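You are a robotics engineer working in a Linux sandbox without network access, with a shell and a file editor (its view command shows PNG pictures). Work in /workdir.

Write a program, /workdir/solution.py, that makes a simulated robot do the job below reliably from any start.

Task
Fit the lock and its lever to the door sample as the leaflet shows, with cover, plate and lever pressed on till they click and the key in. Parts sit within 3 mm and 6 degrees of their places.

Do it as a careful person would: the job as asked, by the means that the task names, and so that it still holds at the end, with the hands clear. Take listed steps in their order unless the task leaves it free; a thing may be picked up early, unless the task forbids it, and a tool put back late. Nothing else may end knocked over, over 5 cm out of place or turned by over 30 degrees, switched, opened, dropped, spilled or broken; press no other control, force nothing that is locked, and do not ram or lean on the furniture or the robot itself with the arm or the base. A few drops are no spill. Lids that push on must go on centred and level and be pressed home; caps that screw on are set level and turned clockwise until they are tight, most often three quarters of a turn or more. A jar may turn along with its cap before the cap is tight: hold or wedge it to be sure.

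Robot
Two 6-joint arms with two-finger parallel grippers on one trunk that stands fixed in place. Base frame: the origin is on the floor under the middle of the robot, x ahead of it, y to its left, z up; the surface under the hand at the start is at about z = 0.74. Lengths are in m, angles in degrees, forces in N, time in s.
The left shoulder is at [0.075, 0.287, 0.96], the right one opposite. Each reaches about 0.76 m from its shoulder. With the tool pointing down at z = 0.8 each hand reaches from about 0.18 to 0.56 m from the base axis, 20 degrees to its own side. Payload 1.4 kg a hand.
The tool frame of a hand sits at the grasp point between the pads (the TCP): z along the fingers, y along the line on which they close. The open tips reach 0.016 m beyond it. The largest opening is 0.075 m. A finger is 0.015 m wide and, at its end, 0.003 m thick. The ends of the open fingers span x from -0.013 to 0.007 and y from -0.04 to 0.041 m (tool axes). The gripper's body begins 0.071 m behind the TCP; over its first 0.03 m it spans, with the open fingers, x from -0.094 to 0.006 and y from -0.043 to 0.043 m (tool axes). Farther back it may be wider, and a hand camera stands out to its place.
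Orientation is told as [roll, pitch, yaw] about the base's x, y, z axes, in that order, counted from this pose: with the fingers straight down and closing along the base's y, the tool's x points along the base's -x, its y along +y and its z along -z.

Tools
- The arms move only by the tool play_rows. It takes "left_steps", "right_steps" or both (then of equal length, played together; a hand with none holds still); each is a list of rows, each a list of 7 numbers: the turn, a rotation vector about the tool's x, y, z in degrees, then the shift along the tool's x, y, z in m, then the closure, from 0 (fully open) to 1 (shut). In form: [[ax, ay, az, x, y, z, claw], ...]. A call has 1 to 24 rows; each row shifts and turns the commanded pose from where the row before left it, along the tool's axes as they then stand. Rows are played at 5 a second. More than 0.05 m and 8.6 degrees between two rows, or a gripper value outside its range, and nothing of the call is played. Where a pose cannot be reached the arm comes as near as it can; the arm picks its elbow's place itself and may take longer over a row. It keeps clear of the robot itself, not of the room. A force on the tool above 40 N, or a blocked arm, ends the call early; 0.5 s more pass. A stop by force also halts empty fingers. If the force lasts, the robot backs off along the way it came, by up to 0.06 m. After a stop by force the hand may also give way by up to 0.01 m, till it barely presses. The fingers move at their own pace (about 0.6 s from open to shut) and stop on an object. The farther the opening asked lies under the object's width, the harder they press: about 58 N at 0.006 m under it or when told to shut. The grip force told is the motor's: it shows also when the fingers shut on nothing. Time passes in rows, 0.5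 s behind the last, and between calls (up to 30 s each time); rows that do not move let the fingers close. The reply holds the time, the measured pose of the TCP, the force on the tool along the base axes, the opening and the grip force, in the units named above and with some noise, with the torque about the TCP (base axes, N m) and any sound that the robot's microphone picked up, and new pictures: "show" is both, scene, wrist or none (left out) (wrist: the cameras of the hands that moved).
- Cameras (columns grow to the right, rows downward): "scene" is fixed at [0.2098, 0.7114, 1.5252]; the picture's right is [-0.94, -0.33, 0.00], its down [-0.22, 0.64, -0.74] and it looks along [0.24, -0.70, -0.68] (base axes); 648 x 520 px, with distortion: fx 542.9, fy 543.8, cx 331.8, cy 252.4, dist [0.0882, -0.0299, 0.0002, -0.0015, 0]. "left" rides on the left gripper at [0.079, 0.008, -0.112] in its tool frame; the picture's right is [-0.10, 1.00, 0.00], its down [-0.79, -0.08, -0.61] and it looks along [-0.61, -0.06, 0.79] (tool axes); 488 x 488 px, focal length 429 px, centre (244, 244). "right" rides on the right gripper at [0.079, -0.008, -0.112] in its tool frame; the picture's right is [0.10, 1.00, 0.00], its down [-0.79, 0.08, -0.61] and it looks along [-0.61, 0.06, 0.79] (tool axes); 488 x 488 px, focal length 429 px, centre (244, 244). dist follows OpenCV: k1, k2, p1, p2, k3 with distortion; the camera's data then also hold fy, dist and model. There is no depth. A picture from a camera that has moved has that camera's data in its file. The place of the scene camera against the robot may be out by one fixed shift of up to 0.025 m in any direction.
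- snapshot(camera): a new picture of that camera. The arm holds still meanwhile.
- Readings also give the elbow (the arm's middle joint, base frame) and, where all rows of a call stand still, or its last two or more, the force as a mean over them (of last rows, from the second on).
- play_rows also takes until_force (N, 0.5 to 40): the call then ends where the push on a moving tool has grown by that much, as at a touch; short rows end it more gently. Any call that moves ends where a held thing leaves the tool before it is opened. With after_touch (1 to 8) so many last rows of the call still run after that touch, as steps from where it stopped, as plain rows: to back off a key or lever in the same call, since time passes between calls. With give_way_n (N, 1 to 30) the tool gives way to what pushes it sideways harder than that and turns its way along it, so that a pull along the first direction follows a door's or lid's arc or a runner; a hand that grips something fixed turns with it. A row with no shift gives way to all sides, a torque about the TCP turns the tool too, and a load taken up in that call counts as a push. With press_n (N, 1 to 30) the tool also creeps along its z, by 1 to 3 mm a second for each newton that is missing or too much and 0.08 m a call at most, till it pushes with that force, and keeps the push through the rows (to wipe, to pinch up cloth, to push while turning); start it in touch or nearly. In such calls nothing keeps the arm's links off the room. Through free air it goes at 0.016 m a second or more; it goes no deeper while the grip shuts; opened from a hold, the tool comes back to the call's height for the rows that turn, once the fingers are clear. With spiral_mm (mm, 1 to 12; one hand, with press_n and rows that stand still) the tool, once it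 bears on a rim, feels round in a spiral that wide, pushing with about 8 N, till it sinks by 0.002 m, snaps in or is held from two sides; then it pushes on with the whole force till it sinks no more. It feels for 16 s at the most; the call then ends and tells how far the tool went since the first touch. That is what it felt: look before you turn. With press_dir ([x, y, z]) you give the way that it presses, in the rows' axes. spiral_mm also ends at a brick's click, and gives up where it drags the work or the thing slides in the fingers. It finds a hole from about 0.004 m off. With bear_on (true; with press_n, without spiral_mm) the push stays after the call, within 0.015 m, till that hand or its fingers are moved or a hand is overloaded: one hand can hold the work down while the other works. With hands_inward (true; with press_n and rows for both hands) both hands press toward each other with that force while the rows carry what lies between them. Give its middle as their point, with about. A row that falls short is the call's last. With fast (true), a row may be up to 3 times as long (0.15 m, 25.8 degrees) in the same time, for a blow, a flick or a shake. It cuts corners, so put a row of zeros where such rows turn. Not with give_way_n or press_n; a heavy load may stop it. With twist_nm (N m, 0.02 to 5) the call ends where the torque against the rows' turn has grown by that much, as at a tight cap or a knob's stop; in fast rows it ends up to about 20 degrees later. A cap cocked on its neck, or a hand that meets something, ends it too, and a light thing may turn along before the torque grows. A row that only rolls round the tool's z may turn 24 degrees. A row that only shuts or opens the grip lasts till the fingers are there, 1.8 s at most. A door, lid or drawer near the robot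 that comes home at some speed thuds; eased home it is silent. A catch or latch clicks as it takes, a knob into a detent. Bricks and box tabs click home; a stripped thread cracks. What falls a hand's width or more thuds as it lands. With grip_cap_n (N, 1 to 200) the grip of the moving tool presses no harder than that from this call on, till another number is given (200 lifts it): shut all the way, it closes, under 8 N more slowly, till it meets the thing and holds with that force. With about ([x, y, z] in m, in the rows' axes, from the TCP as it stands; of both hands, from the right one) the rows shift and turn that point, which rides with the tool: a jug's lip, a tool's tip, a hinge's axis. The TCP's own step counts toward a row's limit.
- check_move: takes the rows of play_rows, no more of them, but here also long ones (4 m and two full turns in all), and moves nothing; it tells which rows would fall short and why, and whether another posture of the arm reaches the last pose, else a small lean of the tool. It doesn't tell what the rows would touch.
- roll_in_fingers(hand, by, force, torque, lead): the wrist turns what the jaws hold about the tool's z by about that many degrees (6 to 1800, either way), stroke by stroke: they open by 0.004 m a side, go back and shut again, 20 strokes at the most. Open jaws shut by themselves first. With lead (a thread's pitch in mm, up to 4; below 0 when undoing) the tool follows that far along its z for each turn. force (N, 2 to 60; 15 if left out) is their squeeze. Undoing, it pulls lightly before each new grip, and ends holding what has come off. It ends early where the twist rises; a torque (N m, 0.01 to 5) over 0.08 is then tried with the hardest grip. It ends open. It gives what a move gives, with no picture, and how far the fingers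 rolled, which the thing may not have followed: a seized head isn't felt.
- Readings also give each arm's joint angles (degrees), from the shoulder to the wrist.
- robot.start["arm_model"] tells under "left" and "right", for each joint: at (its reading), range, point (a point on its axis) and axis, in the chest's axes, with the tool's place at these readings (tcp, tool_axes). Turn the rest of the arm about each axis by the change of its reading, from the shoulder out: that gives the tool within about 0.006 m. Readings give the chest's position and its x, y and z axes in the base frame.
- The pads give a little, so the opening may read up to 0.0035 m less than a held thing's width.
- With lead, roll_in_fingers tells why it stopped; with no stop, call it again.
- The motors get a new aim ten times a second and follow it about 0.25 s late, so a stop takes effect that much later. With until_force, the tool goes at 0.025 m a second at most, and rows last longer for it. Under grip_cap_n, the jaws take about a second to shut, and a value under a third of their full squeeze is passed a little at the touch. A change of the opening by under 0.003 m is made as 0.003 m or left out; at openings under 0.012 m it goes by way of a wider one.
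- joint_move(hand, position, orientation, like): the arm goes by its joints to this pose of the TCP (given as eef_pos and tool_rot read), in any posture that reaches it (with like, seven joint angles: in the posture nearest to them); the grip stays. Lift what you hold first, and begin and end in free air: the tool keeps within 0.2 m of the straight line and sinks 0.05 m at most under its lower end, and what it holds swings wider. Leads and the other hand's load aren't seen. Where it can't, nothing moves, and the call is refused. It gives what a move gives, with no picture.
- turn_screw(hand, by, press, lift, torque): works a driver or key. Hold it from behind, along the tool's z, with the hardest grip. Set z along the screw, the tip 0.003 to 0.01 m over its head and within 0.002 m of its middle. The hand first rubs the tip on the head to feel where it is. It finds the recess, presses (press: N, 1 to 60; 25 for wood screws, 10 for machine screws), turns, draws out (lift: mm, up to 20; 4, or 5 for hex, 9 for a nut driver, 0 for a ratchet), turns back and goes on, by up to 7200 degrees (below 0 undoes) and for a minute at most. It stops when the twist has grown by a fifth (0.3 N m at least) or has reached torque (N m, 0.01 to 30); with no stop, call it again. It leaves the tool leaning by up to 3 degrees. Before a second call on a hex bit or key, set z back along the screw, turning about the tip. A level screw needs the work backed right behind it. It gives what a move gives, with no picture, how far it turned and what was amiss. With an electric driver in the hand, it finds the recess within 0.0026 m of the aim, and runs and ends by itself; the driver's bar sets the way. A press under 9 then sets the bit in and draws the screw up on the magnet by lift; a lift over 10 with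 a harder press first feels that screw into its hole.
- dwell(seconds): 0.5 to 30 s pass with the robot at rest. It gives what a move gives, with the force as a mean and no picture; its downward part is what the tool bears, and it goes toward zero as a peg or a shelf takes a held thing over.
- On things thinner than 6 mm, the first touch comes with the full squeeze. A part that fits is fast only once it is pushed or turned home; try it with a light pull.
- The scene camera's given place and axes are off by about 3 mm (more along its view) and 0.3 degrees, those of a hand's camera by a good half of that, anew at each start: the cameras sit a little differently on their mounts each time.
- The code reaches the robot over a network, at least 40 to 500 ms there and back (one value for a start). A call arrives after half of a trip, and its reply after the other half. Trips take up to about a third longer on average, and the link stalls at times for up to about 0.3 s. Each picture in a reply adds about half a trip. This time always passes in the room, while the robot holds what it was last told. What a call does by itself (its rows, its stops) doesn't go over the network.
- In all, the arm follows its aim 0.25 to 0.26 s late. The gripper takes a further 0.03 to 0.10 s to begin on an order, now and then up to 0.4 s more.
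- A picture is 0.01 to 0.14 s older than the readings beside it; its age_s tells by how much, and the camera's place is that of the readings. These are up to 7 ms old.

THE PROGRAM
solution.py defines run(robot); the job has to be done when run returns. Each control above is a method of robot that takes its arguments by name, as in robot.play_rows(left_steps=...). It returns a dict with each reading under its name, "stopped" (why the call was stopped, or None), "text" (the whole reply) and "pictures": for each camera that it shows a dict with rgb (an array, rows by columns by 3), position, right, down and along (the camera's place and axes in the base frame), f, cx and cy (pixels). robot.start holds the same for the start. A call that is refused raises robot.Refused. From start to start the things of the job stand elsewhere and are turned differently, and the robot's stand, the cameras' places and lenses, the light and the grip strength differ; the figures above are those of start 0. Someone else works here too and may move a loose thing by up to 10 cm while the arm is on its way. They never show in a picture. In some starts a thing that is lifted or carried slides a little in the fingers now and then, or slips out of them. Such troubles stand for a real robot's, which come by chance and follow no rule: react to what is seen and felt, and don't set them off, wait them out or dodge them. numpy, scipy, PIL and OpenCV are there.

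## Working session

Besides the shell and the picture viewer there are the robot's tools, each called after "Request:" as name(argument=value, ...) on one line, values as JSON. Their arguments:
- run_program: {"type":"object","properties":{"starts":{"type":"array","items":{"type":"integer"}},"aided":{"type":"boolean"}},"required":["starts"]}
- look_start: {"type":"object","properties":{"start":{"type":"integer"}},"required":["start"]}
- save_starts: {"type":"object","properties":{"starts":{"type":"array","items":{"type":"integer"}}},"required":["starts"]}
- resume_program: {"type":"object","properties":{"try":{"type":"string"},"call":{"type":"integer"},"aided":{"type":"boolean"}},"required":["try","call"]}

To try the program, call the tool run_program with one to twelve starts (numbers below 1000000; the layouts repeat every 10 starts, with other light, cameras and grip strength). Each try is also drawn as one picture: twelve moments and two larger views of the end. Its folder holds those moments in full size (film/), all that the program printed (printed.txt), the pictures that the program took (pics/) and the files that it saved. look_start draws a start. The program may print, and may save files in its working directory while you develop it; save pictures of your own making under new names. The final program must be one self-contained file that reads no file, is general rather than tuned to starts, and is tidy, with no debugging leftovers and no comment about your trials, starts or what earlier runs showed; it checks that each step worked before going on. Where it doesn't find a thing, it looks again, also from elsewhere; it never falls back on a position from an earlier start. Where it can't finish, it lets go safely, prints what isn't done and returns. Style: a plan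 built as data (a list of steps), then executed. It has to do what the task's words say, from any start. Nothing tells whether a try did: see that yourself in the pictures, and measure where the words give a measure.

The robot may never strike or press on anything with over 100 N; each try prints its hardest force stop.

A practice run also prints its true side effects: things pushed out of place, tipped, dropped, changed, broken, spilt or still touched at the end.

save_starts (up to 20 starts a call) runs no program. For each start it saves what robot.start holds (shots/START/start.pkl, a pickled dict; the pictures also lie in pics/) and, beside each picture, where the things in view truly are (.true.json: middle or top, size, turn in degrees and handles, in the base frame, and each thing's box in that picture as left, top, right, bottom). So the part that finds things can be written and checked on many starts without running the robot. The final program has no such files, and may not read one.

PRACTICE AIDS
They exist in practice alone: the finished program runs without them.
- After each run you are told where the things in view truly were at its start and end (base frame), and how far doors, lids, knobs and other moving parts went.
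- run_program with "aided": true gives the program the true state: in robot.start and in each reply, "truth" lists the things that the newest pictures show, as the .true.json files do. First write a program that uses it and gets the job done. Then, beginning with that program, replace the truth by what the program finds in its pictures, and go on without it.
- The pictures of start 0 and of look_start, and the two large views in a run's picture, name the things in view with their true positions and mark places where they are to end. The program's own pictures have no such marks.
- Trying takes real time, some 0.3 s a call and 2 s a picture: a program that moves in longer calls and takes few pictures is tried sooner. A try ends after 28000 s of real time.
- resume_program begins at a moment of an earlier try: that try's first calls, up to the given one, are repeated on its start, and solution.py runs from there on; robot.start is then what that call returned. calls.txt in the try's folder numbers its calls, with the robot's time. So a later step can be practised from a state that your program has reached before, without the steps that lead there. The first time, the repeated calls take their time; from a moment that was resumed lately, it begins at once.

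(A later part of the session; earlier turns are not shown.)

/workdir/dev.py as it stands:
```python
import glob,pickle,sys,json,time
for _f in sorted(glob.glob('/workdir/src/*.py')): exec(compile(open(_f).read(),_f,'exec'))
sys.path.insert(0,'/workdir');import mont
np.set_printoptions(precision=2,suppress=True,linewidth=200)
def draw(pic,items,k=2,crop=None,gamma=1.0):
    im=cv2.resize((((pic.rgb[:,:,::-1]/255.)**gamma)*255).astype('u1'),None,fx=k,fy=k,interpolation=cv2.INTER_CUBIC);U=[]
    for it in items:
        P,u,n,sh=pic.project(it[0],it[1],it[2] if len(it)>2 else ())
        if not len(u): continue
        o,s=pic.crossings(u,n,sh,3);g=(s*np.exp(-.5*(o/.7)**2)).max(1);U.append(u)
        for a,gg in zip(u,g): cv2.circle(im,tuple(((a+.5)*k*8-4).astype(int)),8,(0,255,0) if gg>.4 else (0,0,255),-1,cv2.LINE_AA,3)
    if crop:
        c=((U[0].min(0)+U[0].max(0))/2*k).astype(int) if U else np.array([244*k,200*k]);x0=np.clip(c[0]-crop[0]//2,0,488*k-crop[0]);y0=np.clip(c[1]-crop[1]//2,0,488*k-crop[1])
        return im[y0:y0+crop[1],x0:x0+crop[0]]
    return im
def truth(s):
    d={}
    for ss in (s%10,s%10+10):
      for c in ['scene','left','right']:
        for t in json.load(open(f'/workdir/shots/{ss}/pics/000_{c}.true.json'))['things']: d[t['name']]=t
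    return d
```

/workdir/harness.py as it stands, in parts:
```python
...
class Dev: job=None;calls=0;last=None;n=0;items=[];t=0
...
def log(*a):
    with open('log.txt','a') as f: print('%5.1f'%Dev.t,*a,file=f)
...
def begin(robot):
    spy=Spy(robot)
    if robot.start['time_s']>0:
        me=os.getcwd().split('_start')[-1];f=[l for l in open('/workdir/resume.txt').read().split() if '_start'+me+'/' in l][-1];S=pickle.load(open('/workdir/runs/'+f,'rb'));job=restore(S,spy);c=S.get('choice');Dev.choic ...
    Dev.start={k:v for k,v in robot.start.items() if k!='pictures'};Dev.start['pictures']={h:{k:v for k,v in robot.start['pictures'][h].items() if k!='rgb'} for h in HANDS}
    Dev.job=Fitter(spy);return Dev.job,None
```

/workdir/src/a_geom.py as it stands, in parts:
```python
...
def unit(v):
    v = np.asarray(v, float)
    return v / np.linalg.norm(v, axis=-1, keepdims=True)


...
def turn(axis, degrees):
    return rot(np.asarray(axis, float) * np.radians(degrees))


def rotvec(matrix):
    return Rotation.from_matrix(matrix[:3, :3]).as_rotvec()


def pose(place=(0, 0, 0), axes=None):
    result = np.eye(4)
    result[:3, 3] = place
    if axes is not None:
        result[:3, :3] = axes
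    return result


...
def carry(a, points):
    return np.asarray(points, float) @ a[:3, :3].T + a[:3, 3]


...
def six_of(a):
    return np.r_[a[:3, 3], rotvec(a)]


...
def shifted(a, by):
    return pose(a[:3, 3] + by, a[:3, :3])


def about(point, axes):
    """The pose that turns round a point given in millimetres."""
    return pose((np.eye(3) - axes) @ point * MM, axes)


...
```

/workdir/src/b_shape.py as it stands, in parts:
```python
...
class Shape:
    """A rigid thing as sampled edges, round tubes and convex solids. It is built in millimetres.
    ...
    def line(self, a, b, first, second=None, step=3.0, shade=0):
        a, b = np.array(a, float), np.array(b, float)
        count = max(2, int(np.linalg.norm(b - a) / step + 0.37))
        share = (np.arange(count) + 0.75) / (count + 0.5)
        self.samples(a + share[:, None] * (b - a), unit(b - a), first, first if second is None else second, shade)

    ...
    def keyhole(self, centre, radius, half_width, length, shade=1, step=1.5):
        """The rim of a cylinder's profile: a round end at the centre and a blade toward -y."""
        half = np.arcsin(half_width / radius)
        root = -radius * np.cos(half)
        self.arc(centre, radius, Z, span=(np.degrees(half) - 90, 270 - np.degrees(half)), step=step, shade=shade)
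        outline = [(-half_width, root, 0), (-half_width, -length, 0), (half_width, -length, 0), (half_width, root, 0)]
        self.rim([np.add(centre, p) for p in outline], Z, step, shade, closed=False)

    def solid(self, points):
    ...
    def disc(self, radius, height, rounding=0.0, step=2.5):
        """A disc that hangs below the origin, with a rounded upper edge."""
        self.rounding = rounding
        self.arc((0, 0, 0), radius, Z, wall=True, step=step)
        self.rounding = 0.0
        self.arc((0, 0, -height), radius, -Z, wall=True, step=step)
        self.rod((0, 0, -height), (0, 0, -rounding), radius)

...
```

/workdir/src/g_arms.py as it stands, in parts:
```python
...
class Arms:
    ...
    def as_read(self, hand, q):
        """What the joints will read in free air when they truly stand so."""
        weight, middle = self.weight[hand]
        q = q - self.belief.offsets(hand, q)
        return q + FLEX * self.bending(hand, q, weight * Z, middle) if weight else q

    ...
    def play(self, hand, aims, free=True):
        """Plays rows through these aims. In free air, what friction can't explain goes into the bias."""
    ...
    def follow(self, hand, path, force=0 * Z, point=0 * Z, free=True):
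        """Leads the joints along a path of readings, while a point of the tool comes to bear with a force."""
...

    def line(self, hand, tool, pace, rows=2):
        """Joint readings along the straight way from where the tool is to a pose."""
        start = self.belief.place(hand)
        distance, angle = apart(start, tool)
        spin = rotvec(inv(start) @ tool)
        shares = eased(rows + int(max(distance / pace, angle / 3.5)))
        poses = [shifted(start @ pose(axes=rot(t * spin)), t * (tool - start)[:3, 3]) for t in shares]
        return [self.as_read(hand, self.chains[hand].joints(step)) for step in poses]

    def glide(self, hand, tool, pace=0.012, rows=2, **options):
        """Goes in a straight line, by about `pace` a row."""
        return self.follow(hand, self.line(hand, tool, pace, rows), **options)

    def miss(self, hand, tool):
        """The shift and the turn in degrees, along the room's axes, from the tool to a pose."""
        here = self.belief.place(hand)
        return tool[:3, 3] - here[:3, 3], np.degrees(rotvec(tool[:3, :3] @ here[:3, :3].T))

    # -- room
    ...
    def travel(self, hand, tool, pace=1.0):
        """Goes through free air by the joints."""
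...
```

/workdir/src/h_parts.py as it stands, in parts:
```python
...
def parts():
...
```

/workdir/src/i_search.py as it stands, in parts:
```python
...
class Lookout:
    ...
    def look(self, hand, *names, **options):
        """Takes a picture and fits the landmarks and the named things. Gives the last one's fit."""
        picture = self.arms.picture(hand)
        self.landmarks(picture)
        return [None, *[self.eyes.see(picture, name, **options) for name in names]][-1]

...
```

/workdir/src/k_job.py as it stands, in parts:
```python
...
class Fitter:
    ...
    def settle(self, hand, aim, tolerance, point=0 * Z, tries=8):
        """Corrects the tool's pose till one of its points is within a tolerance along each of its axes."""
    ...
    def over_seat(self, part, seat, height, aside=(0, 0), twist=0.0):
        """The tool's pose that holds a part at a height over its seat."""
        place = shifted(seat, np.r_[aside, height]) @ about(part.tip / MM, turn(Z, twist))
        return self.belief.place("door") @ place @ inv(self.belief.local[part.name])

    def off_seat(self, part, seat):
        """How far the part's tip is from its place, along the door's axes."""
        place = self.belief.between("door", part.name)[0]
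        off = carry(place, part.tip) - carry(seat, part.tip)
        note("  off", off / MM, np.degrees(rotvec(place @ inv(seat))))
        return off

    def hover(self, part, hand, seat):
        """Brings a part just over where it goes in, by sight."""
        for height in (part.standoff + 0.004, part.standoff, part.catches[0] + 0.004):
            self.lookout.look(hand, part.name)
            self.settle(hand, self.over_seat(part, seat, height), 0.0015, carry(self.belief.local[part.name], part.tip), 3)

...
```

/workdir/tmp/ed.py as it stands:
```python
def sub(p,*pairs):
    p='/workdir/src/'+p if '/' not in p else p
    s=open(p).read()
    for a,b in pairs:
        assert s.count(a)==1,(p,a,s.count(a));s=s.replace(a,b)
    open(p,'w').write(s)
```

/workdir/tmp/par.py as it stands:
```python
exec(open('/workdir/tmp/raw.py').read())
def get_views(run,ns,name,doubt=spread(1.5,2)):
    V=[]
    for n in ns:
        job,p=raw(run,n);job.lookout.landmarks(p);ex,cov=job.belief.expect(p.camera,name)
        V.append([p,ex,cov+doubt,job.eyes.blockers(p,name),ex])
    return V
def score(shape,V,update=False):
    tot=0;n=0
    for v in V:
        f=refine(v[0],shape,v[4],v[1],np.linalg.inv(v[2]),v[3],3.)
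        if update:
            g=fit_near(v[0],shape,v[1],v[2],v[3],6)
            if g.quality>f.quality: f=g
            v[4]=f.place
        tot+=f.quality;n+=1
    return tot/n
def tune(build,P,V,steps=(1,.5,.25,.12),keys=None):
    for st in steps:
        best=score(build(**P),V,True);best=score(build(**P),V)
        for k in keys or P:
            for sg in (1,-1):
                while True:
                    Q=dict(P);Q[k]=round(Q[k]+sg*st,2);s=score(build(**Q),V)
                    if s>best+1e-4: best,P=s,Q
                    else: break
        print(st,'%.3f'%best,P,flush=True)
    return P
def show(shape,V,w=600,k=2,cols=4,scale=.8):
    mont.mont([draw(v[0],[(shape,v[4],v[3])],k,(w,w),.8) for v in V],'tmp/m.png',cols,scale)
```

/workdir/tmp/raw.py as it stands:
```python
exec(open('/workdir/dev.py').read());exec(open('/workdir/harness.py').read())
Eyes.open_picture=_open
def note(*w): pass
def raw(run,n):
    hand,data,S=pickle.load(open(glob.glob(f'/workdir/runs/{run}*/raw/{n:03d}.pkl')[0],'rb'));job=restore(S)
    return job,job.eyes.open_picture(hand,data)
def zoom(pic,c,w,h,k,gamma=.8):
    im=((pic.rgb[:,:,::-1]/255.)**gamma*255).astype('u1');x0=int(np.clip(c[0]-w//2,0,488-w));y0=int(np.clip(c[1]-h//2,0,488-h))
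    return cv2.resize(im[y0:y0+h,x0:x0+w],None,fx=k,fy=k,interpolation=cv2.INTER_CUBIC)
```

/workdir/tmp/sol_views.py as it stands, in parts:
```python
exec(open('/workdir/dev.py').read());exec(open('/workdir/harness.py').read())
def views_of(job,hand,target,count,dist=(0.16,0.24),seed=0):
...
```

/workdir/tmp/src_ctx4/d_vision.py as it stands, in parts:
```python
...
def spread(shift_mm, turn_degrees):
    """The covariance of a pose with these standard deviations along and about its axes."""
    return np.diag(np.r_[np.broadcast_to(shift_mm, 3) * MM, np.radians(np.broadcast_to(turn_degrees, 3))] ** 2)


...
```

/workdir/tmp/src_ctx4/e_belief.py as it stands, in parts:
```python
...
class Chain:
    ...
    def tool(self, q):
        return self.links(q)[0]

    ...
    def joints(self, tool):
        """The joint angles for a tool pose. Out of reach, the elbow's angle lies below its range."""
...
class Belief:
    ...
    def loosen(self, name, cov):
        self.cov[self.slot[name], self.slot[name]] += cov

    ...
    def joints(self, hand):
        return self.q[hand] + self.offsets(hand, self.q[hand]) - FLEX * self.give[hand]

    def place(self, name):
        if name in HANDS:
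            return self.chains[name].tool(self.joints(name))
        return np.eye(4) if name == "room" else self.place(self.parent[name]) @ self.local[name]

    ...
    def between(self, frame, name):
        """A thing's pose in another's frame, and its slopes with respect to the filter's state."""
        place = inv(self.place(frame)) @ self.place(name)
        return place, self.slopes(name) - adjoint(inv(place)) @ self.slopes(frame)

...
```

View /workdir/tmp/m.png

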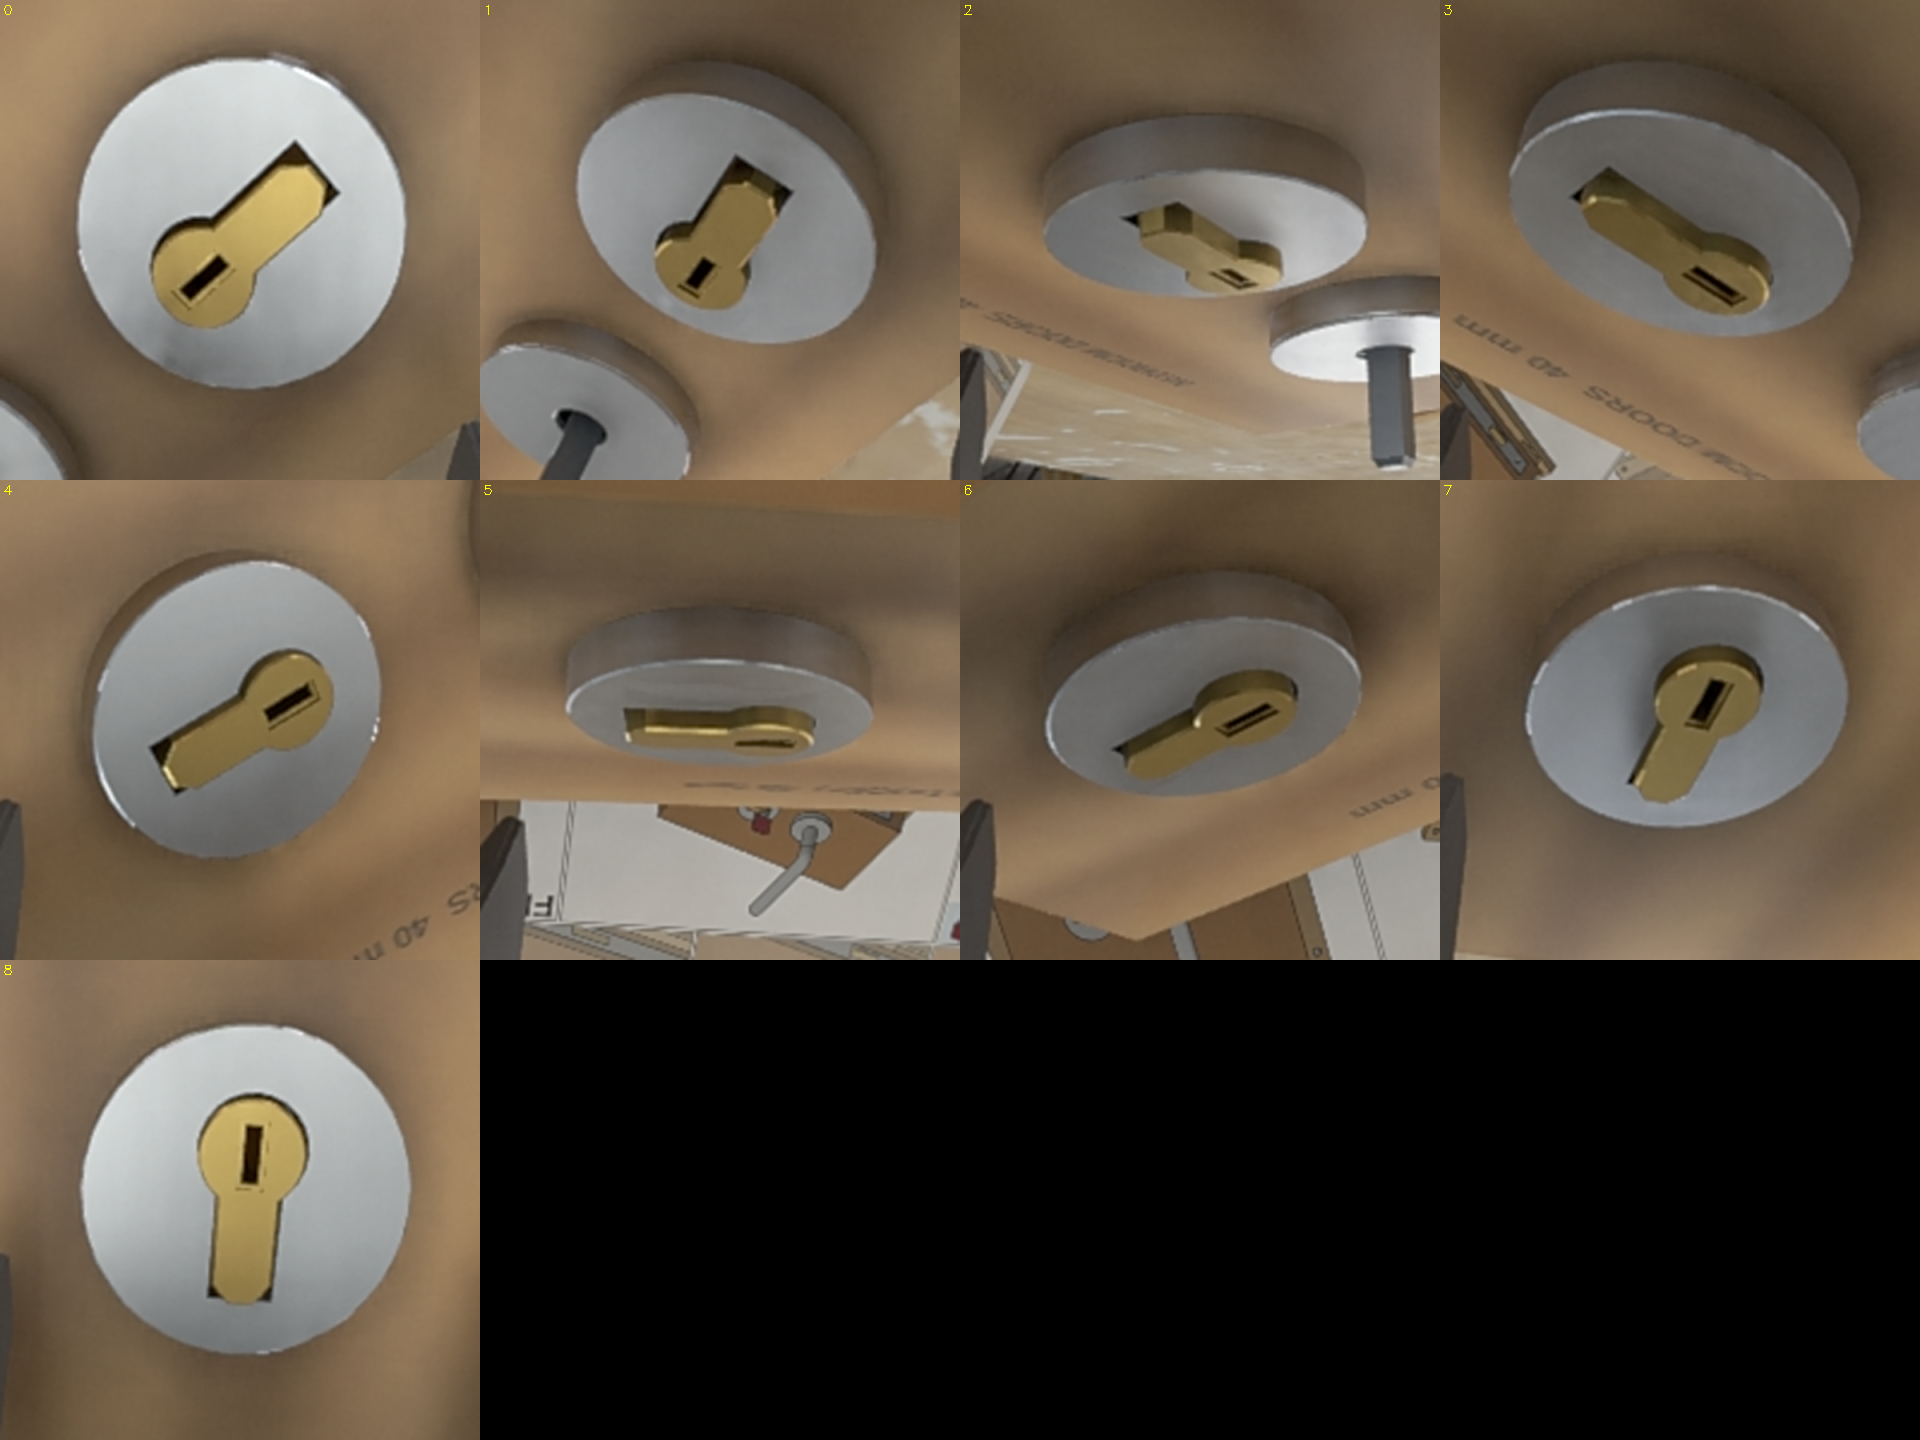

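```bash
cd /workdir && cat > tmp/p3.py <<'E'
exec(open('/workdir/tmp/par.py').read())
# one joint shape: door holes are hidden; plate+cylinder top in door frame
def build(R=27,h=8.9,rd=1.0,by=8.1,kr=9,kw=5.5,kl=25.2,cx=0,cy=8.1,cz=5.1,cr=8.5,cw=5,cl=24.5,crd=.6,wx=2.1,wy=5.3,wz=0):
    s=Shape();s.disc(R,h,rd);s.keyhole((0,by,0),kr,kw,kl,shade=0)
    c=np.array((cx,cy,cz));outline=[(-cw,-6.9),(-cw,3-cl),(3-cw,-cl),(cw-3,-cl),(cw,3-cl),(cw,-6.9)]
    sides=list(zip(outline,outline[1:]));normals=[unit((b[1]-a[1],a[0]-b[0],0)) for a,b in sides]
    s.rounding=crd
    s.arc(c,cr,Z,wall=True,span=(-54,234),step=1.5)
    for (a,b),n in zip(sides,normals): s.line(c+(*a,0),c+(*b,0),Z,n,1.5)
    s.rounding=0
    s.rod(c-(0,0,cz+3),c-crd*Z,cr,step=1.5);s.solid([c+(*k,z) for k in outline for z in (-crd,-cz-3)])
    s.rim([c+p for p in [(-wx,-wy,wz),(wx,-wy,wz),(wx,wy,wz),(-wx,wy,wz)]],Z,1.5,shade=1)
    return s
V=get_views('033',range(59,68),'plate',spread(1,1))
for v in V: v[3]=[]
P=tune(build,dict(R=27,h=8.9,rd=1.0,by=8.1,kr=9,kw=5.5,kl=25.2,cx=0,cy=8.1,cz=4.6,cr=8.5,cw=5,cl=24.5,crd=.6,wx=1.6,wy=4.6,wz=0),V,(.5,.25,.12,.12))
show(build(**P),V,640,4,3,1)
for v in V: print(np.round(six_of(inv(v[1])@v[4])*np.r_[[1e3]*3,[57.3]*3],1))
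job,p=raw('033',67);print(job.belief.between('door','plate')[0][:3,3]*1e3,job.belief.between('door','cylinder')[0][:3,3]*1e3)
E
time python tmp/p3.py
```

```text
0.5 0.713 {'R': 27, 'h': 8.4, 'rd': 0.0, 'by': 8.1, 'kr': 8.5, 'kw': 5.5, 'kl': 24.7, 'cx': -1.0, 'cy': 7.6, 'cz': 4.1, 'cr': 9.0, 'cw': 5.5, 'cl': 24.0, 'crd': 0.6, 'wx': 1.1, 'wy': 4.6, 'wz': -1.0}
0.25 0.746 {'R': 27, 'h': 8.4, 'rd': 0.0, 'by': 8.1, 'kr': 8.75, 'kw': 5.5, 'kl': 24.95, 'cx': -0.75, 'cy': 7.85, 'cz': 3.85, 'cr': 8.75, 'cw': 5.5, 'cl': 24.0, 'crd': 0.35, 'wx': 1.1, 'wy': 4.6, 'wz': -1.0}
0.12 0.754 {'R': 27.12, 'h': 8.4, 'rd': 0.0, 'by': 8.1, 'kr': 8.87, 'kw': 5.5, 'kl': 25.07, 'cx': -0.63, 'cy': 7.85, 'cz': 3.85, 'cr': 8.75, 'cw': 5.38, 'cl': 24.12, 'crd': 0.35, 'wx': 1.1, 'wy': 4.6, 'wz': -1.0}
0.12 0.754 {'R': 27.12, 'h': 8.4, 'rd': 0.0, 'by': 8.1, 'kr': 8.87, 'kw': 5.5, 'kl': 25.07, 'cx': -0.63, 'cy': 7.85, 'cz': 3.85, 'cr': 8.75, 'cw': 5.38, 'cl': 24.24, 'crd': 0.35, 'wx': 1.1, 'wy': 4.6, 'wz': -1.0}
[ 0.7  0.5 -1.8  0.5 -0.1  0.2]
[-0.2  0.6 -1.7  0.3  0.7  0.1]
[ 0.8  1.  -0.7 -0.   0.5  0.4]
[ 0.6 -0.5 -0.8 -0.   0.3  0.5]
[ 0.5  0.3 -0.9  0.   1.1  0.3]
[ 0.3  0.4 -0.8 -0.1 -0.1  0.3]
[ 0.4  0.2 -0.4 -0.2  0.5  0.3]
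[ 1.4 -1.2 -1.8 -0.5  0.5 -0.2]
[ 0.1 -0.1 -1.5  0.   1.3  0.2]
[  0.22 -80.13   9.33] [ -0.04 -72.03  13.11]
real	0m21.716s
user	0m21.643s
sys	0m0.527s
```

View /workdir/tmp/m.png

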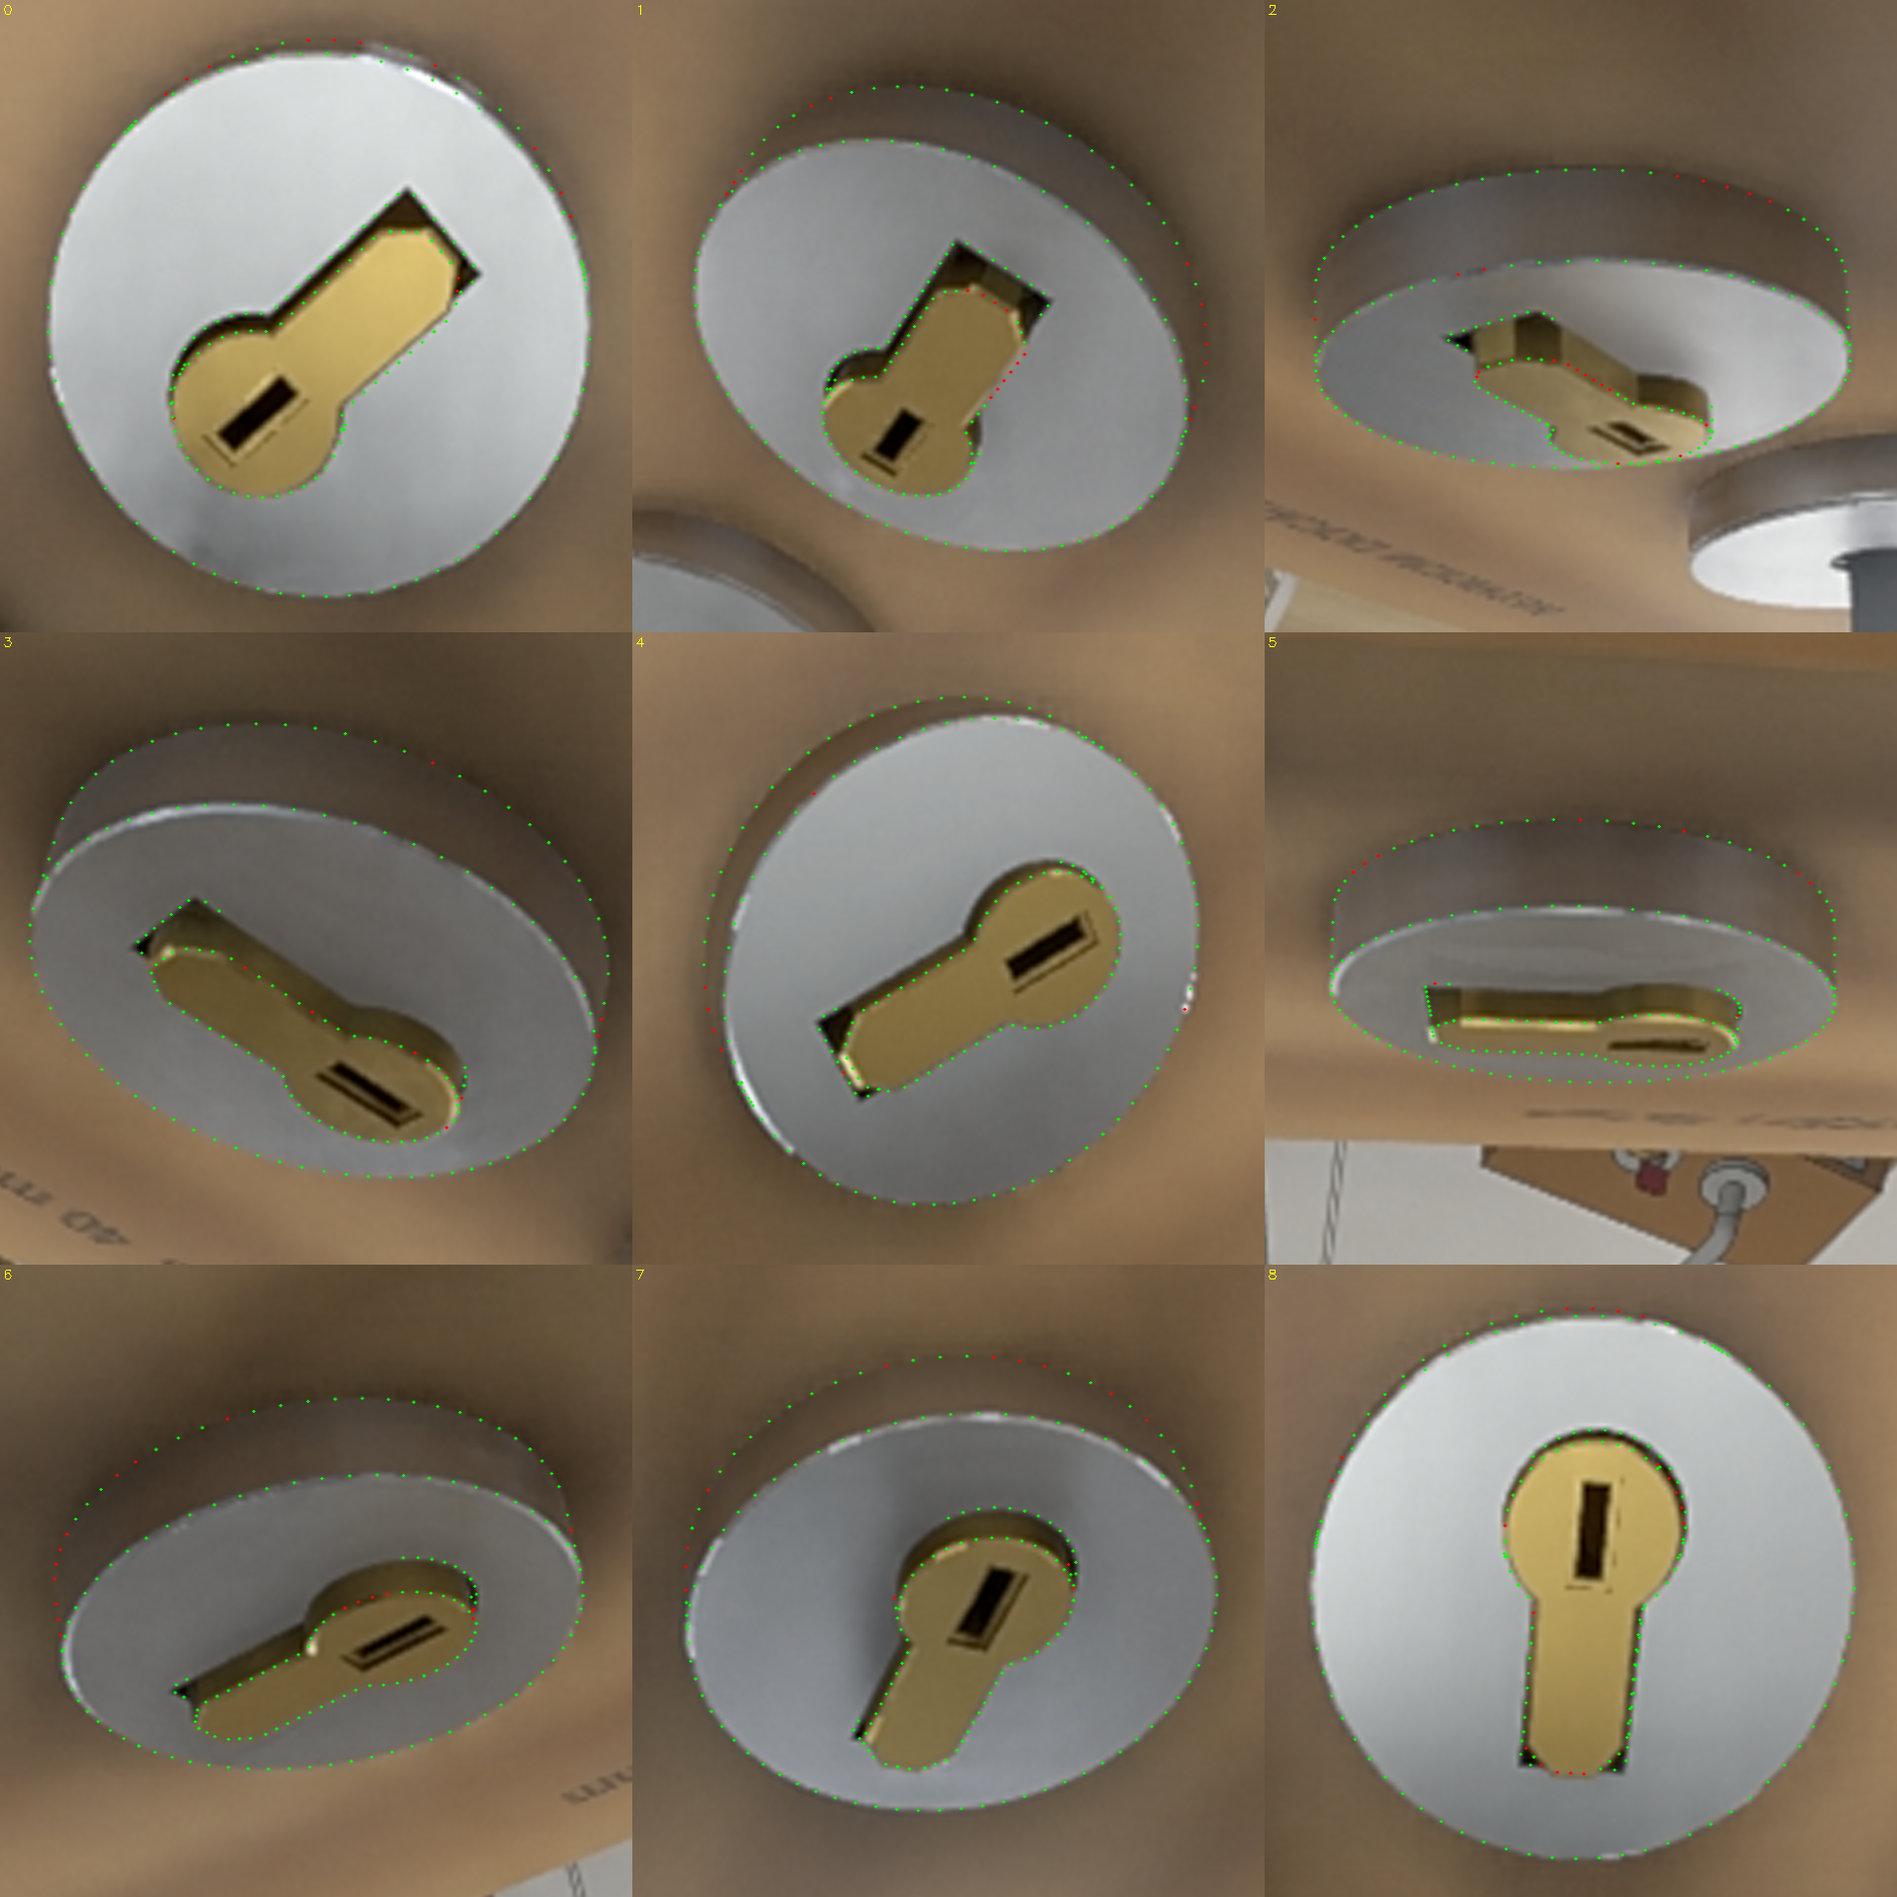

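```bash
cd /workdir && sed -n '241,280p' runs/030_start39/log.txt | sed 's/  */ /g; s/\[ /[/g' | cut -c1-130; echo; grep -n "CHECKPOINT 235" runs/030_start37/log.txt; sed -n '/CHECKPOINT 235/,/CHECKPOINT 289/p' runs/030_start37/log.txt | grep -v "settle\|door" | sed 's/  */ /g; s/\[ /[/g' | cut -c1-130
```

```text
422.0 CHECKPOINT 205 held plate
427.2 pic 54 r door 0.72/103/0.64 s6 [-1.5 -0.8 0.1 0. 0.4 0. ]
427.2 pic 54 r plate 0.81/149 s0 [-0.1 -0. 0.1 -0.1 0. -0.1]
427.2 settle [-2. -2.4 -3.4] [0.6 0.3 -0.1]
429.6 settle [1.3 -0.4 0.8] [0.2 0.3 -0.1]
429.6 pic 55 r door 0.75/97/0.66 s3 [-0.5 -0.5 0.2 -0.1 0.2 -0. ]
429.6 pic 55 r plate 0.80/149 s0 [-0. -0. 0.1 -0.1 0.1 -0.1]
429.6 settle [1.1 0.1 -2. ] [0.2 0.4 0. ]
431.9 settle [1. 0.4 0.4] [0.2 0.1 0. ]
431.9 pic 56 r door 0.73/92/0.50 s3 [0.2 0.3 0.9 0.1 0. 0. ]
431.9 pic 56 r plate 0.80/149 s0 [-0. -0. 0. -0. -0. -0.]
431.9 settle [0.8 0.2 -1.3] [0.2 0.2 0. ]
435.0 off [-0.3 0. 13. ] [0.1 -0. 0.2]
436.6 off [0.2 -0.1 12.4] [0.1 -0. 0.2]
438.1 off [0.6 0.3 13.2] [0.2 -0.3 0.2]
439.8 off [-0.4 0.2 12.9] [0.2 -0. 0.1]
441.4 off [0.5 -0.3 12.8] [0.1 -0.3 0.6]
443.0 off [0.1 -0.1 12.9] [0.2 -0. -0.6]
444.6 off [0.1 0.1 12.9] [0.1 -0.1 1.8]
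446.4 off [-0. 0.2 12.8] [0.4 0.2 -1.7]
446.4 pic 57 r door 0.72/77 s1 [0. 0.1 -0. 0.1 -0.1 -0. ]
446.4 pic 57 r plate 0.78/149 s0 [-0. -0. 0. 0. -0.1 -0. ]
449.2 off [1.1 0.3 13. ] [0.1 -0.3 2.7]
451.1 off [0.2 -1. 12.1] [0.1 -0.3 -2.6]
452.9 off [0.5 -0.9 7.7] [0.2 -0.1 3.7]
454.9 off [1.1 -0.5 1.2] [0.4 -0.3 0.7]
454.9 off [1.1 -0.5 1.2] [0.4 -0.3 0.7]
456.7 press 5 (np.float64(0.01154159634874995), np.float64(1.7374638555546091))
456.7 off [1.2 0.3 1.6] [0.2 -0.5 0.4]
458.4 press 9 (np.float64(0.031773815034129654), np.float64(5.230702012780805))
458.4 off [1.8 0.5 1.6] [0.3 -0.8 0.4]
460.2 press 13 (np.float64(0.051622512723015615), np.float64(8.659522099515467))
460.2 off [1.6 0.1 1.6] [0.3 -1. 0.2]
462.0 CALL 229 play_rows {} F [3.3, 1.3, 16.6] heard: snap
462.0 press 17 (np.float64(0.07234360036375137), np.float64(12.032116116694903))
467.9 pic 58 r door 0.75/72 s0 [-0.1 -0.1 -0.1 -0.1 -0. 0. ]
467.9 pic 58 r plate 0.75/140 s2 [0.6 0.2 -0.1 0.2 -0.4 0.1]
467.9 off [0.3 0. 0.4] [0.2 -0.3 0. ]
470.2 CALL 234 dwell {'seconds': 0.5} F [0.2, -0.2, 0.0] 
470.2 CHECKPOINT 234 plate

272:396.2 CHECKPOINT 235 held plate
396.2 CHECKPOINT 235 held plate
402.5 pic 58 r plate 0.78/151 s0 [0.2 -0. -0.1 0.1 0.1 0. ]
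406.3 pic 59 r plate 0.76/151 s0 [0.2 -0. -0. 0.1 0. 0.1]
408.8 pic 60 r plate 0.75/152 s0 [0.1 0. -0. 0.1 0. 0.1]
411.9 off [-0.5 -0.8 12.8] [-0.3 -0.1 0. ]
413.2 off [0.5 -0.5 13.2] [-0.2 -0.2 -0.1]
414.4 off [0.3 -0.5 13.1] [-0.3 -0.1 0. ]
415.6 off [0.4 -0.4 13.2] [-0.3 -0.1 0. ]
416.9 off [0.8 -0.4 12.8] [-0.3 -0.1 0.5]
418.1 off [0.4 -0.6 13. ] [0.1 0.1 -0.7]
419.3 off [0.8 -0. 13. ] [-0.2 0.1 1.2]
420.6 off [0.2 0.9 13.2] [-0.1 -0.2 -1.9]
420.6 pic 61 r plate 0.71/152 s1 [-0.2 0. 0.1 -0. -0.1 -0. ]
422.6 off [0.1 -0.6 12.5] [-0.2 -0.3 2.1]
424.0 off [-0.2 0.6 12.8] [-0.2 -0.2 -2.9]
425.5 off [0.9 -0.9 12.6] [-0.4 -0. 3.2]
427.1 off [0. -1. 13.1] [-0.3 0.2 -3.8]
428.8 off [1.4 -0.2 12.7] [-0.5 -0.1 4.1]
430.4 off [-0.6 0.4 13.2] [-0.1 -0.1 -4.7]
432.0 off [0.7 0.6 12.7] [-0.3 -0.4 4.8]
433.7 off [-0.3 0.1 13.3] [0.2 -0.1 -4.6]
435.3 off [1.1 -0.5 13.2] [-0.2 0. 5. ]
435.3 pic 62 r plate 0.69/152 s4 [0.1 0.1 -0. -0.1 -0.3 -0.2]
437.4 off [0.3 0.1 13.1] [-0.3 -0. -4.9]
442.5 pic 63 r plate 0.72/151 s0 [-0. 0. 0. 0. -0.3 0.3]
442.5 pic 64 r plate 0.72/152 s0 [0.1 -0. -0.1 -0. -0.1 -0. ]
446.5 pic 65 r plate 0.74/152 s1 [0.2 -0.1 -0.1 -0.1 -0.1 -0.2]
448.5 off [0.1 -0.3 13.2] [0.1 -0.3 -0.1]
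449.8 off [-0. -0.1 12.7] [0.1 -0.1 -0.1]
451.0 off [-0.6 -0.2 10.4] [0. 0.1 -0. ]
452.8 off [1. 0.4 1.3] [0.3 -0.1 -0. ]
452.8 off [1. 0.4 1.3] [0.3 -0.1 -0. ]
454.3 press 5 (np.float64(0.0350194656938411), np.float64(5.954427111261744))
454.3 off [1.9 0.4 1.6] [0.3 -0.5 0. ]
455.7 press 9 (np.float64(0.061165721201658814), np.float64(10.96699902054767))
455.7 off [2.8 1.1 2.6] [0.4 -0.7 0.1]
457.1 press 13 (np.float64(0.08350952257817602), np.float64(15.415424137407273))
457.1 off [2.1 1.1 1.9] [0.4 -0.6 -0. ]
458.6 press 17 (np.float64(0.11111673854486452), np.float64(20.546491973446493))
458.6 off [3.2 1.7 2.7] [0.5 -0.8 -0. ]
460.5 CALL 284 play_rows {} F [-0.9, -1.4, 2.5] heard: snap | stopped in row 4 (right hand): the arm was blocked; the commanded po
460.5 press 21 (np.float64(0.004851333029367638), np.float64(1.0875481447628188))
465.4 pic 66 r plate 0.67/141 s1 [1. -0.3 0.1 -0.1 -0. -0.2]
465.4 off [0.2 -0. 0.5] [-0.1 -0. -0.2]
466.9 CALL 289 dwell {'seconds': 0.5} F [0.7, -0.1, -1.3] 
466.9 CHECKPOINT 289 plate
```

```bash
cd /workdir && python - <<'E'
exec(open('/workdir/tmp/ed.py').read())
sub('src/g_arms.py',
('''    def line(self, hand, tool, pace, rows=2):
        """Joint readings along the straight way from where the tool is to a pose."""
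        start = self.belief.place(hand)
''','''    def trace(self, hand, poses, **options):
        """Goes through these poses, a row for each."""
        return self.follow(hand, [self.as_read(hand, self.chains[hand].joints(tool)) for tool in poses], **options)

    def glide(self, hand, tool, pace=0.012, rows=2, **options):
        """Goes in a straight line, by about `pace` a row."""
        start = self.belief.place(hand)
'''),
('''        return [self.as_read(hand, self.chains[hand].joints(step)) for step in poses]

    def glide(self, hand, tool, pace=0.012, rows=2, **options):
        """Goes in a straight line, by about `pace` a row."""
        return self.follow(hand, self.line(hand, tool, pace, rows), **options)

    def miss(self, hand, tool):
        """The shift and the turn in degrees, along the room's axes, from the tool to a pose."""
        here = self.belief.place(hand)
        return tool[:3, 3] - here[:3, 3], np.degrees(rotvec(tool[:3, :3] @ here[:3, :3].T))
''','''        return self.trace(hand, poses, **options)
'''))
E
cat > solution.py <<'E'
exec(open('/workdir/dev.py').read());exec(open('/workdir/harness.py').read())
def run(robot):
  job,tag=begin(robot);A=job.arms;B=job.belief;c=Dev.choice;hand=c.hand;part=job.parts['plate'];r=np.random.default_rng(1)
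  global note
  A.travel(hand,job.over_seat(part,c.goal,part.standoff+.012));job.hover(part,hand,c.goal)
  note=lambda *w:None
  tip=carry(B.local['plate'],part.tip)
  for trial in range(16):
    err=r.uniform(-1,1,2)*MM if trial%2==0 else err
    seat=shifted(c.goal,np.r_[err,0]);F=(1.5,3)[trial%2]
    job.settle(hand,job.over_seat(part,seat,.017),.0015,tip,3)
    A.glide(hand,job.over_seat(part,seat,.0115),.002,free=False)
    o=job.off_seat(part,seat);L=[o*1e3];centre=np.zeros(2);ph=0;r0=0
    for k,r1 in enumerate((1,1.5,2,2.5,3,3.5,2.5,1.5)):
        if o[2]<.0105: break
        a=ph+np.arange(1,13)*np.pi/4;rad=np.linspace(r0,r1*MM,13)[1:]
        A.push[hand],A.point[hand]=-F*Z,tip
        A.trace(hand,[job.over_seat(part,seat,o[2]-.001,centre+q*np.array([np.cos(t),np.sin(t)])) for t,q in zip(a,rad)],force=-F*Z,point=tip)
        ph=a[-1];r0=r1*MM;o2=job.off_seat(part,seat);L.append(o2*1e3)
        if k: centre=centre-.6*(o[:2]+o2[:2])/2
        o=o2
    log(trial,F,'err',np.round(err*1e3,1),'n',len(L)-1,' '.join(str(np.round(x,1)).replace('[ ','[') for x in L))
    A.glide(hand,B.place(hand),rows=3,free=False);A.glide(hand,job.over_seat(part,c.goal,.02),.004)
    if trial%4==3: B.loosen('plate',spread(.5,1));job.lookout.look(hand,'plate')
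E
echo 030_start37/ck_235.pkl >> resume.txt
```

```text
(no output)
```

Request:
resume_program(try="030_start37", call=235)

```text
start 37: the program ran to its end; ended at 780 s after 171 calls; force stops 0; side effects: dl plate is still touched; picture: runs/034_start37/film.png
truly, at the start (base frame, m): mortise lock middle [0.597, 0.229, 0.771], turned -115.0 degrees; lock cylinder middle [0.347, -0.343, 0.774], turned -41.0 degrees; square spindle middle [0.46, -0.303, 0.791], turned -93.0 degrees; handle rose middle [0.529, -0.322, 0.769], turned -93.0 degrees; door key middle [0.453, -0.438, 0.772], turned -93.0 degrees; rose cover middle [0.411, -0.081, 0.745], turned 86.0 degrees; keyhole plate middle [0.449, 0.173, 0.744], turned -23.0 degrees; door lever middle [0.57, -0.444, 0.798], turned -93.0 degrees; fittings holder middle [0.496, -0.38, 0.768], turned -93.0 degrees; lock rest middle [0.605, 0.225, 0.752], turned -115.0 degrees
truly, at the end (base frame, m): mortise lock middle [0.51, -0.105, 0.786], turned -90.0 degrees; lock cylinder middle [0.53, -0.155, 0.786], turned -90.0 degrees; square spindle middle [0.53, -0.075, 0.798], turned -90.0 degrees; handle rose middle [0.53, -0.075, 0.806], turned -90.0 degrees; door key middle [0.453, -0.438, 0.772], turned -93.0 degrees; rose cover middle [0.53, -0.075, 0.812], turned 87.0 degrees; keyhole plate middle [0.528, -0.156, 0.829], turned -90.0 degrees; door lever middle [0.57, -0.444, 0.798], turned -93.0 degrees; fittings holder middle [0.496, -0.38, 0.768], turned -93.0 degrees; door lock leaflet middle [0.775, -0.213, 0.873], turned -96.0 degrees; drain grate middle [0.431, 0.435, 0.76], turned -90.0 degrees; grate rest middle [0.431, 0.435, 0.749], turned -90.0 degrees; drain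 frame middle [0.435, 0.565, 0.76], turned -90.0 degrees; lock rest middle [0.605, 0.225, 0.752], turned -115.0 degrees; trap cup middle [0.542, 0.515, 0.772], turned -90.0 degrees
```

```bash
cd /workdir; grep -v "settle\|pic" runs/034_start37/log.txt | sed 's/  */ /g; s/\[ /[/g' | cut -c1-260
```

```text
434.7 0 1.5 err [0. 0.9] n 8 [-0.5 -0.4 12.6] [0.5 -0.7 13. ] [0.5 -0.3 13.4] [0.2 0.1 13. ] [0.6 0.1 13.2] [-0.5 -0.4 12.9] [0.5 1.1 13.4] [0.2 -0.1 12.8] [0.7 0.7 13.2]
464.1 1 3 err [0. 0.9] n 8 [-0.3 -0.3 12.8] [1. -0.9 13.3] [0.6 -0.4 13.4] [0. -1.1 13. ] [0.8 -1. 13.3] [0.7 -0.9 13.1] [0.1 -0.1 13.3] [-0.6 -0.7 13.1] [0.1 0.2 13.2]
492.5 2 1.5 err [-0.7 0.9] n 8 [1.1 0.2 15.3] [-1.5 -0.9 13.5] [-0.2 -0.6 12.6] [0.5 -0.5 13.1] [0.3 0.3 13. ] [-0.4 -1.3 13.3] [-0.1 0.6 13.2] [-0.5 0.5 13.2] [0.2 1.1 13.3]
523.9 3 3 err [-0.7 0.9] n 8 [-0. 0. 12.4] [1.2 -0.1 13. ] [1.3 0.1 13. ] [1.3 -0.6 13.2] [1.2 -0.2 12.8] [0.4 -1.2 13. ] [-0.5 -0.5 13.5] [-1.7 -0.5 13.1] [-1.2 -0.3 13.1]
536.7 4 1.5 err [-0.4 -0.2] n 2 [0.6 -0.2 13.6] [1.5 0.3 13.2] [-0.3 0.3 8.2]
565.1 5 3 err [-0.4 -0.2] n 8 [-0.1 0.3 13.5] [-0.1 -0.2 13.4] [0.1 0.2 13.5] [-0. 0.2 13.5] [-0.1 0.4 13.3] [-1.1 -0.1 13.4] [-0.7 2. 13.4] [0.1 1.3 13.2] [0.8 0.6 13.3]
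578.3 6 1.5 err [0.7 -0.2] n 3 [0.7 0.8 15.4] [-1.7 -0.1 13.5] [-0.8 -0.3 13.3] [-1.3 -0.1 8.9]
587.6 7 3 err [0.7 -0.2] n 1 [-0.3 0. 13.3] [-0.9 0.3 5.7]
618.2 8 1.5 err [0.1 -0.9] n 8 [1. 0.9 14.1] [0.3 1.1 13.3] [0.5 0.7 13.2] [-0.2 0.3 13. ] [0.4 0.4 13.2] [0.1 -1.1 12.8] [-0.2 0.3 13.2] [-0.4 -2. 13.2] [-0.4 -1.3 12.8]
646.5 9 3 err [0.1 -0.9] n 8 [1.7 0.2 15.1] [0.2 -0.5 13.2] [-0.2 0.3 13.4] [-0. -0.8 13.1] [0.6 -0.5 13.3] [-0. -0.9 13.3] [0.1 0.7 13.1] [-0.5 -1.3 12.5] [0.1 -0.8 13.2]
659.7 10 1.5 err [0.5 0.1] n 3 [2.1 0.6 16. ] [-2. -0.5 13.2] [-2. -0.3 13.2] [-1. -0.3 8.8]
670.1 11 3 err [0.5 0.1] n 1 [1. 0.4 14.4] [-0.3 -0. 5.2]
701.2 12 1.5 err [-0.3 0.6] n 8 [0.6 -0.2 13.3] [0.9 -0.4 13.2] [0.7 -0.4 13. ] [-0.1 -0.7 12.8] [0.3 -0.5 13.1] [0.5 -0.8 13.4] [-0.2 0.5 13.1] [0.2 0.3 13.1] [-0.2 1.3 13.4]
729.9 13 3 err [-0.3 0.6] n 8 [0.8 -0.2 14.7] [0.2 -0.4 13.2] [0.8 -0.1 13.2] [-0.1 -0.4 12.4] [0.3 0.9 13.1] [-0.5 -0.1 13. ] [-0.1 0.2 13.3] [-0.1 -1.8 12.7] [0.2 -1.4 13.5]
746.0 14 1.5 err [-0.4 -0.1] n 4 [1.1 0.8 16.1] [-3.1 -0.9 13. ] [-1. -0.1 13.3] [0.3 -0.6 13.1] [-0.4 0.5 8.5]
776.9 15 3 err [-0.4 -0.1] n 8 [-0.7 0.1 12.9] [0.1 0.7 13.7] [-0. 1.9 13.6] [-0.6 1. 12.5] [0.1 0.6 13.1] [0.1 0.3 13.4] [0.4 0.4 13.3] [-0.1 -1. 13. ] [0.7 -0.5 13. ]
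```

```bash
cd /workdir
cat > solution.py <<'E'
exec(open('/workdir/dev.py').read());exec(open('/workdir/harness.py').read())
def run(robot):
  job,tag=begin(robot);A=job.arms;B=job.belief;c=Dev.choice;hand=c.hand;part=job.parts['plate'];r=np.random.default_rng(1)
  global note
  part.tip=np.array((0,8.1,-8.9))*MM
  A.travel(hand,job.over_seat(part,c.goal,part.standoff+.012));job.hover(part,hand,c.goal)
  note=lambda *w:None
  tip=carry(B.local['plate'],part.tip)
  for trial in range(16):
    err=r.uniform(-1.3,1.3,2)*MM if trial%2==0 else err
    seat=shifted(c.goal,np.r_[err,0]);th=(7,12)[trial%2]
    def aim(h,dy,t): return B.place('door')@shifted(seat,(0,dy*MM,h))@about(part.tip/MM,turn(X,-t))@inv(B.local['plate'])
    A.glide(hand,aim(.021,2.5,th),.004);job.settle(hand,aim(.018,2.5,th),.0012,tip,3)
    L=[]
    def off(): o=job.off_seat(part,seat);L.append(np.r_[o*1e3,np.degrees(rotvec(B.between('door','plate')[0]))[0]]);return o[2]
    A.glide(hand,aim(.0105,2.5,th),.002,force=-1.2*Z,point=tip);h=off()
    A.glide(hand,aim(h-.001,0,th),rows=5,force=np.array((0,-2.5,-1.5)),point=tip);h=off()
    A.glide(hand,aim(h-.001,0,0),rows=5,force=np.array((0,-2,-2)),point=tip);h=off()
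    A.glide(hand,aim(h-.002,0,0),rows=4,force=np.array((0,0,-2.5)),point=tip);h=off()
    log(trial,th,'OK' if h<.0105 else 'NO','err',np.round(err*1e3,1),' '.join(str(np.round(x,1)).replace('[ ','[') for x in L))
    A.glide(hand,B.place(hand),rows=3,free=False);A.glide(hand,job.over_seat(part,c.goal,.02),.004)
    if trial%4==3: B.loosen('plate',spread(.5,1));job.lookout.look(hand,'plate');log(six_of(inv(c.grip.tool)@B.between('plate',hand)[0]))
E
```

```text
(no output)
```

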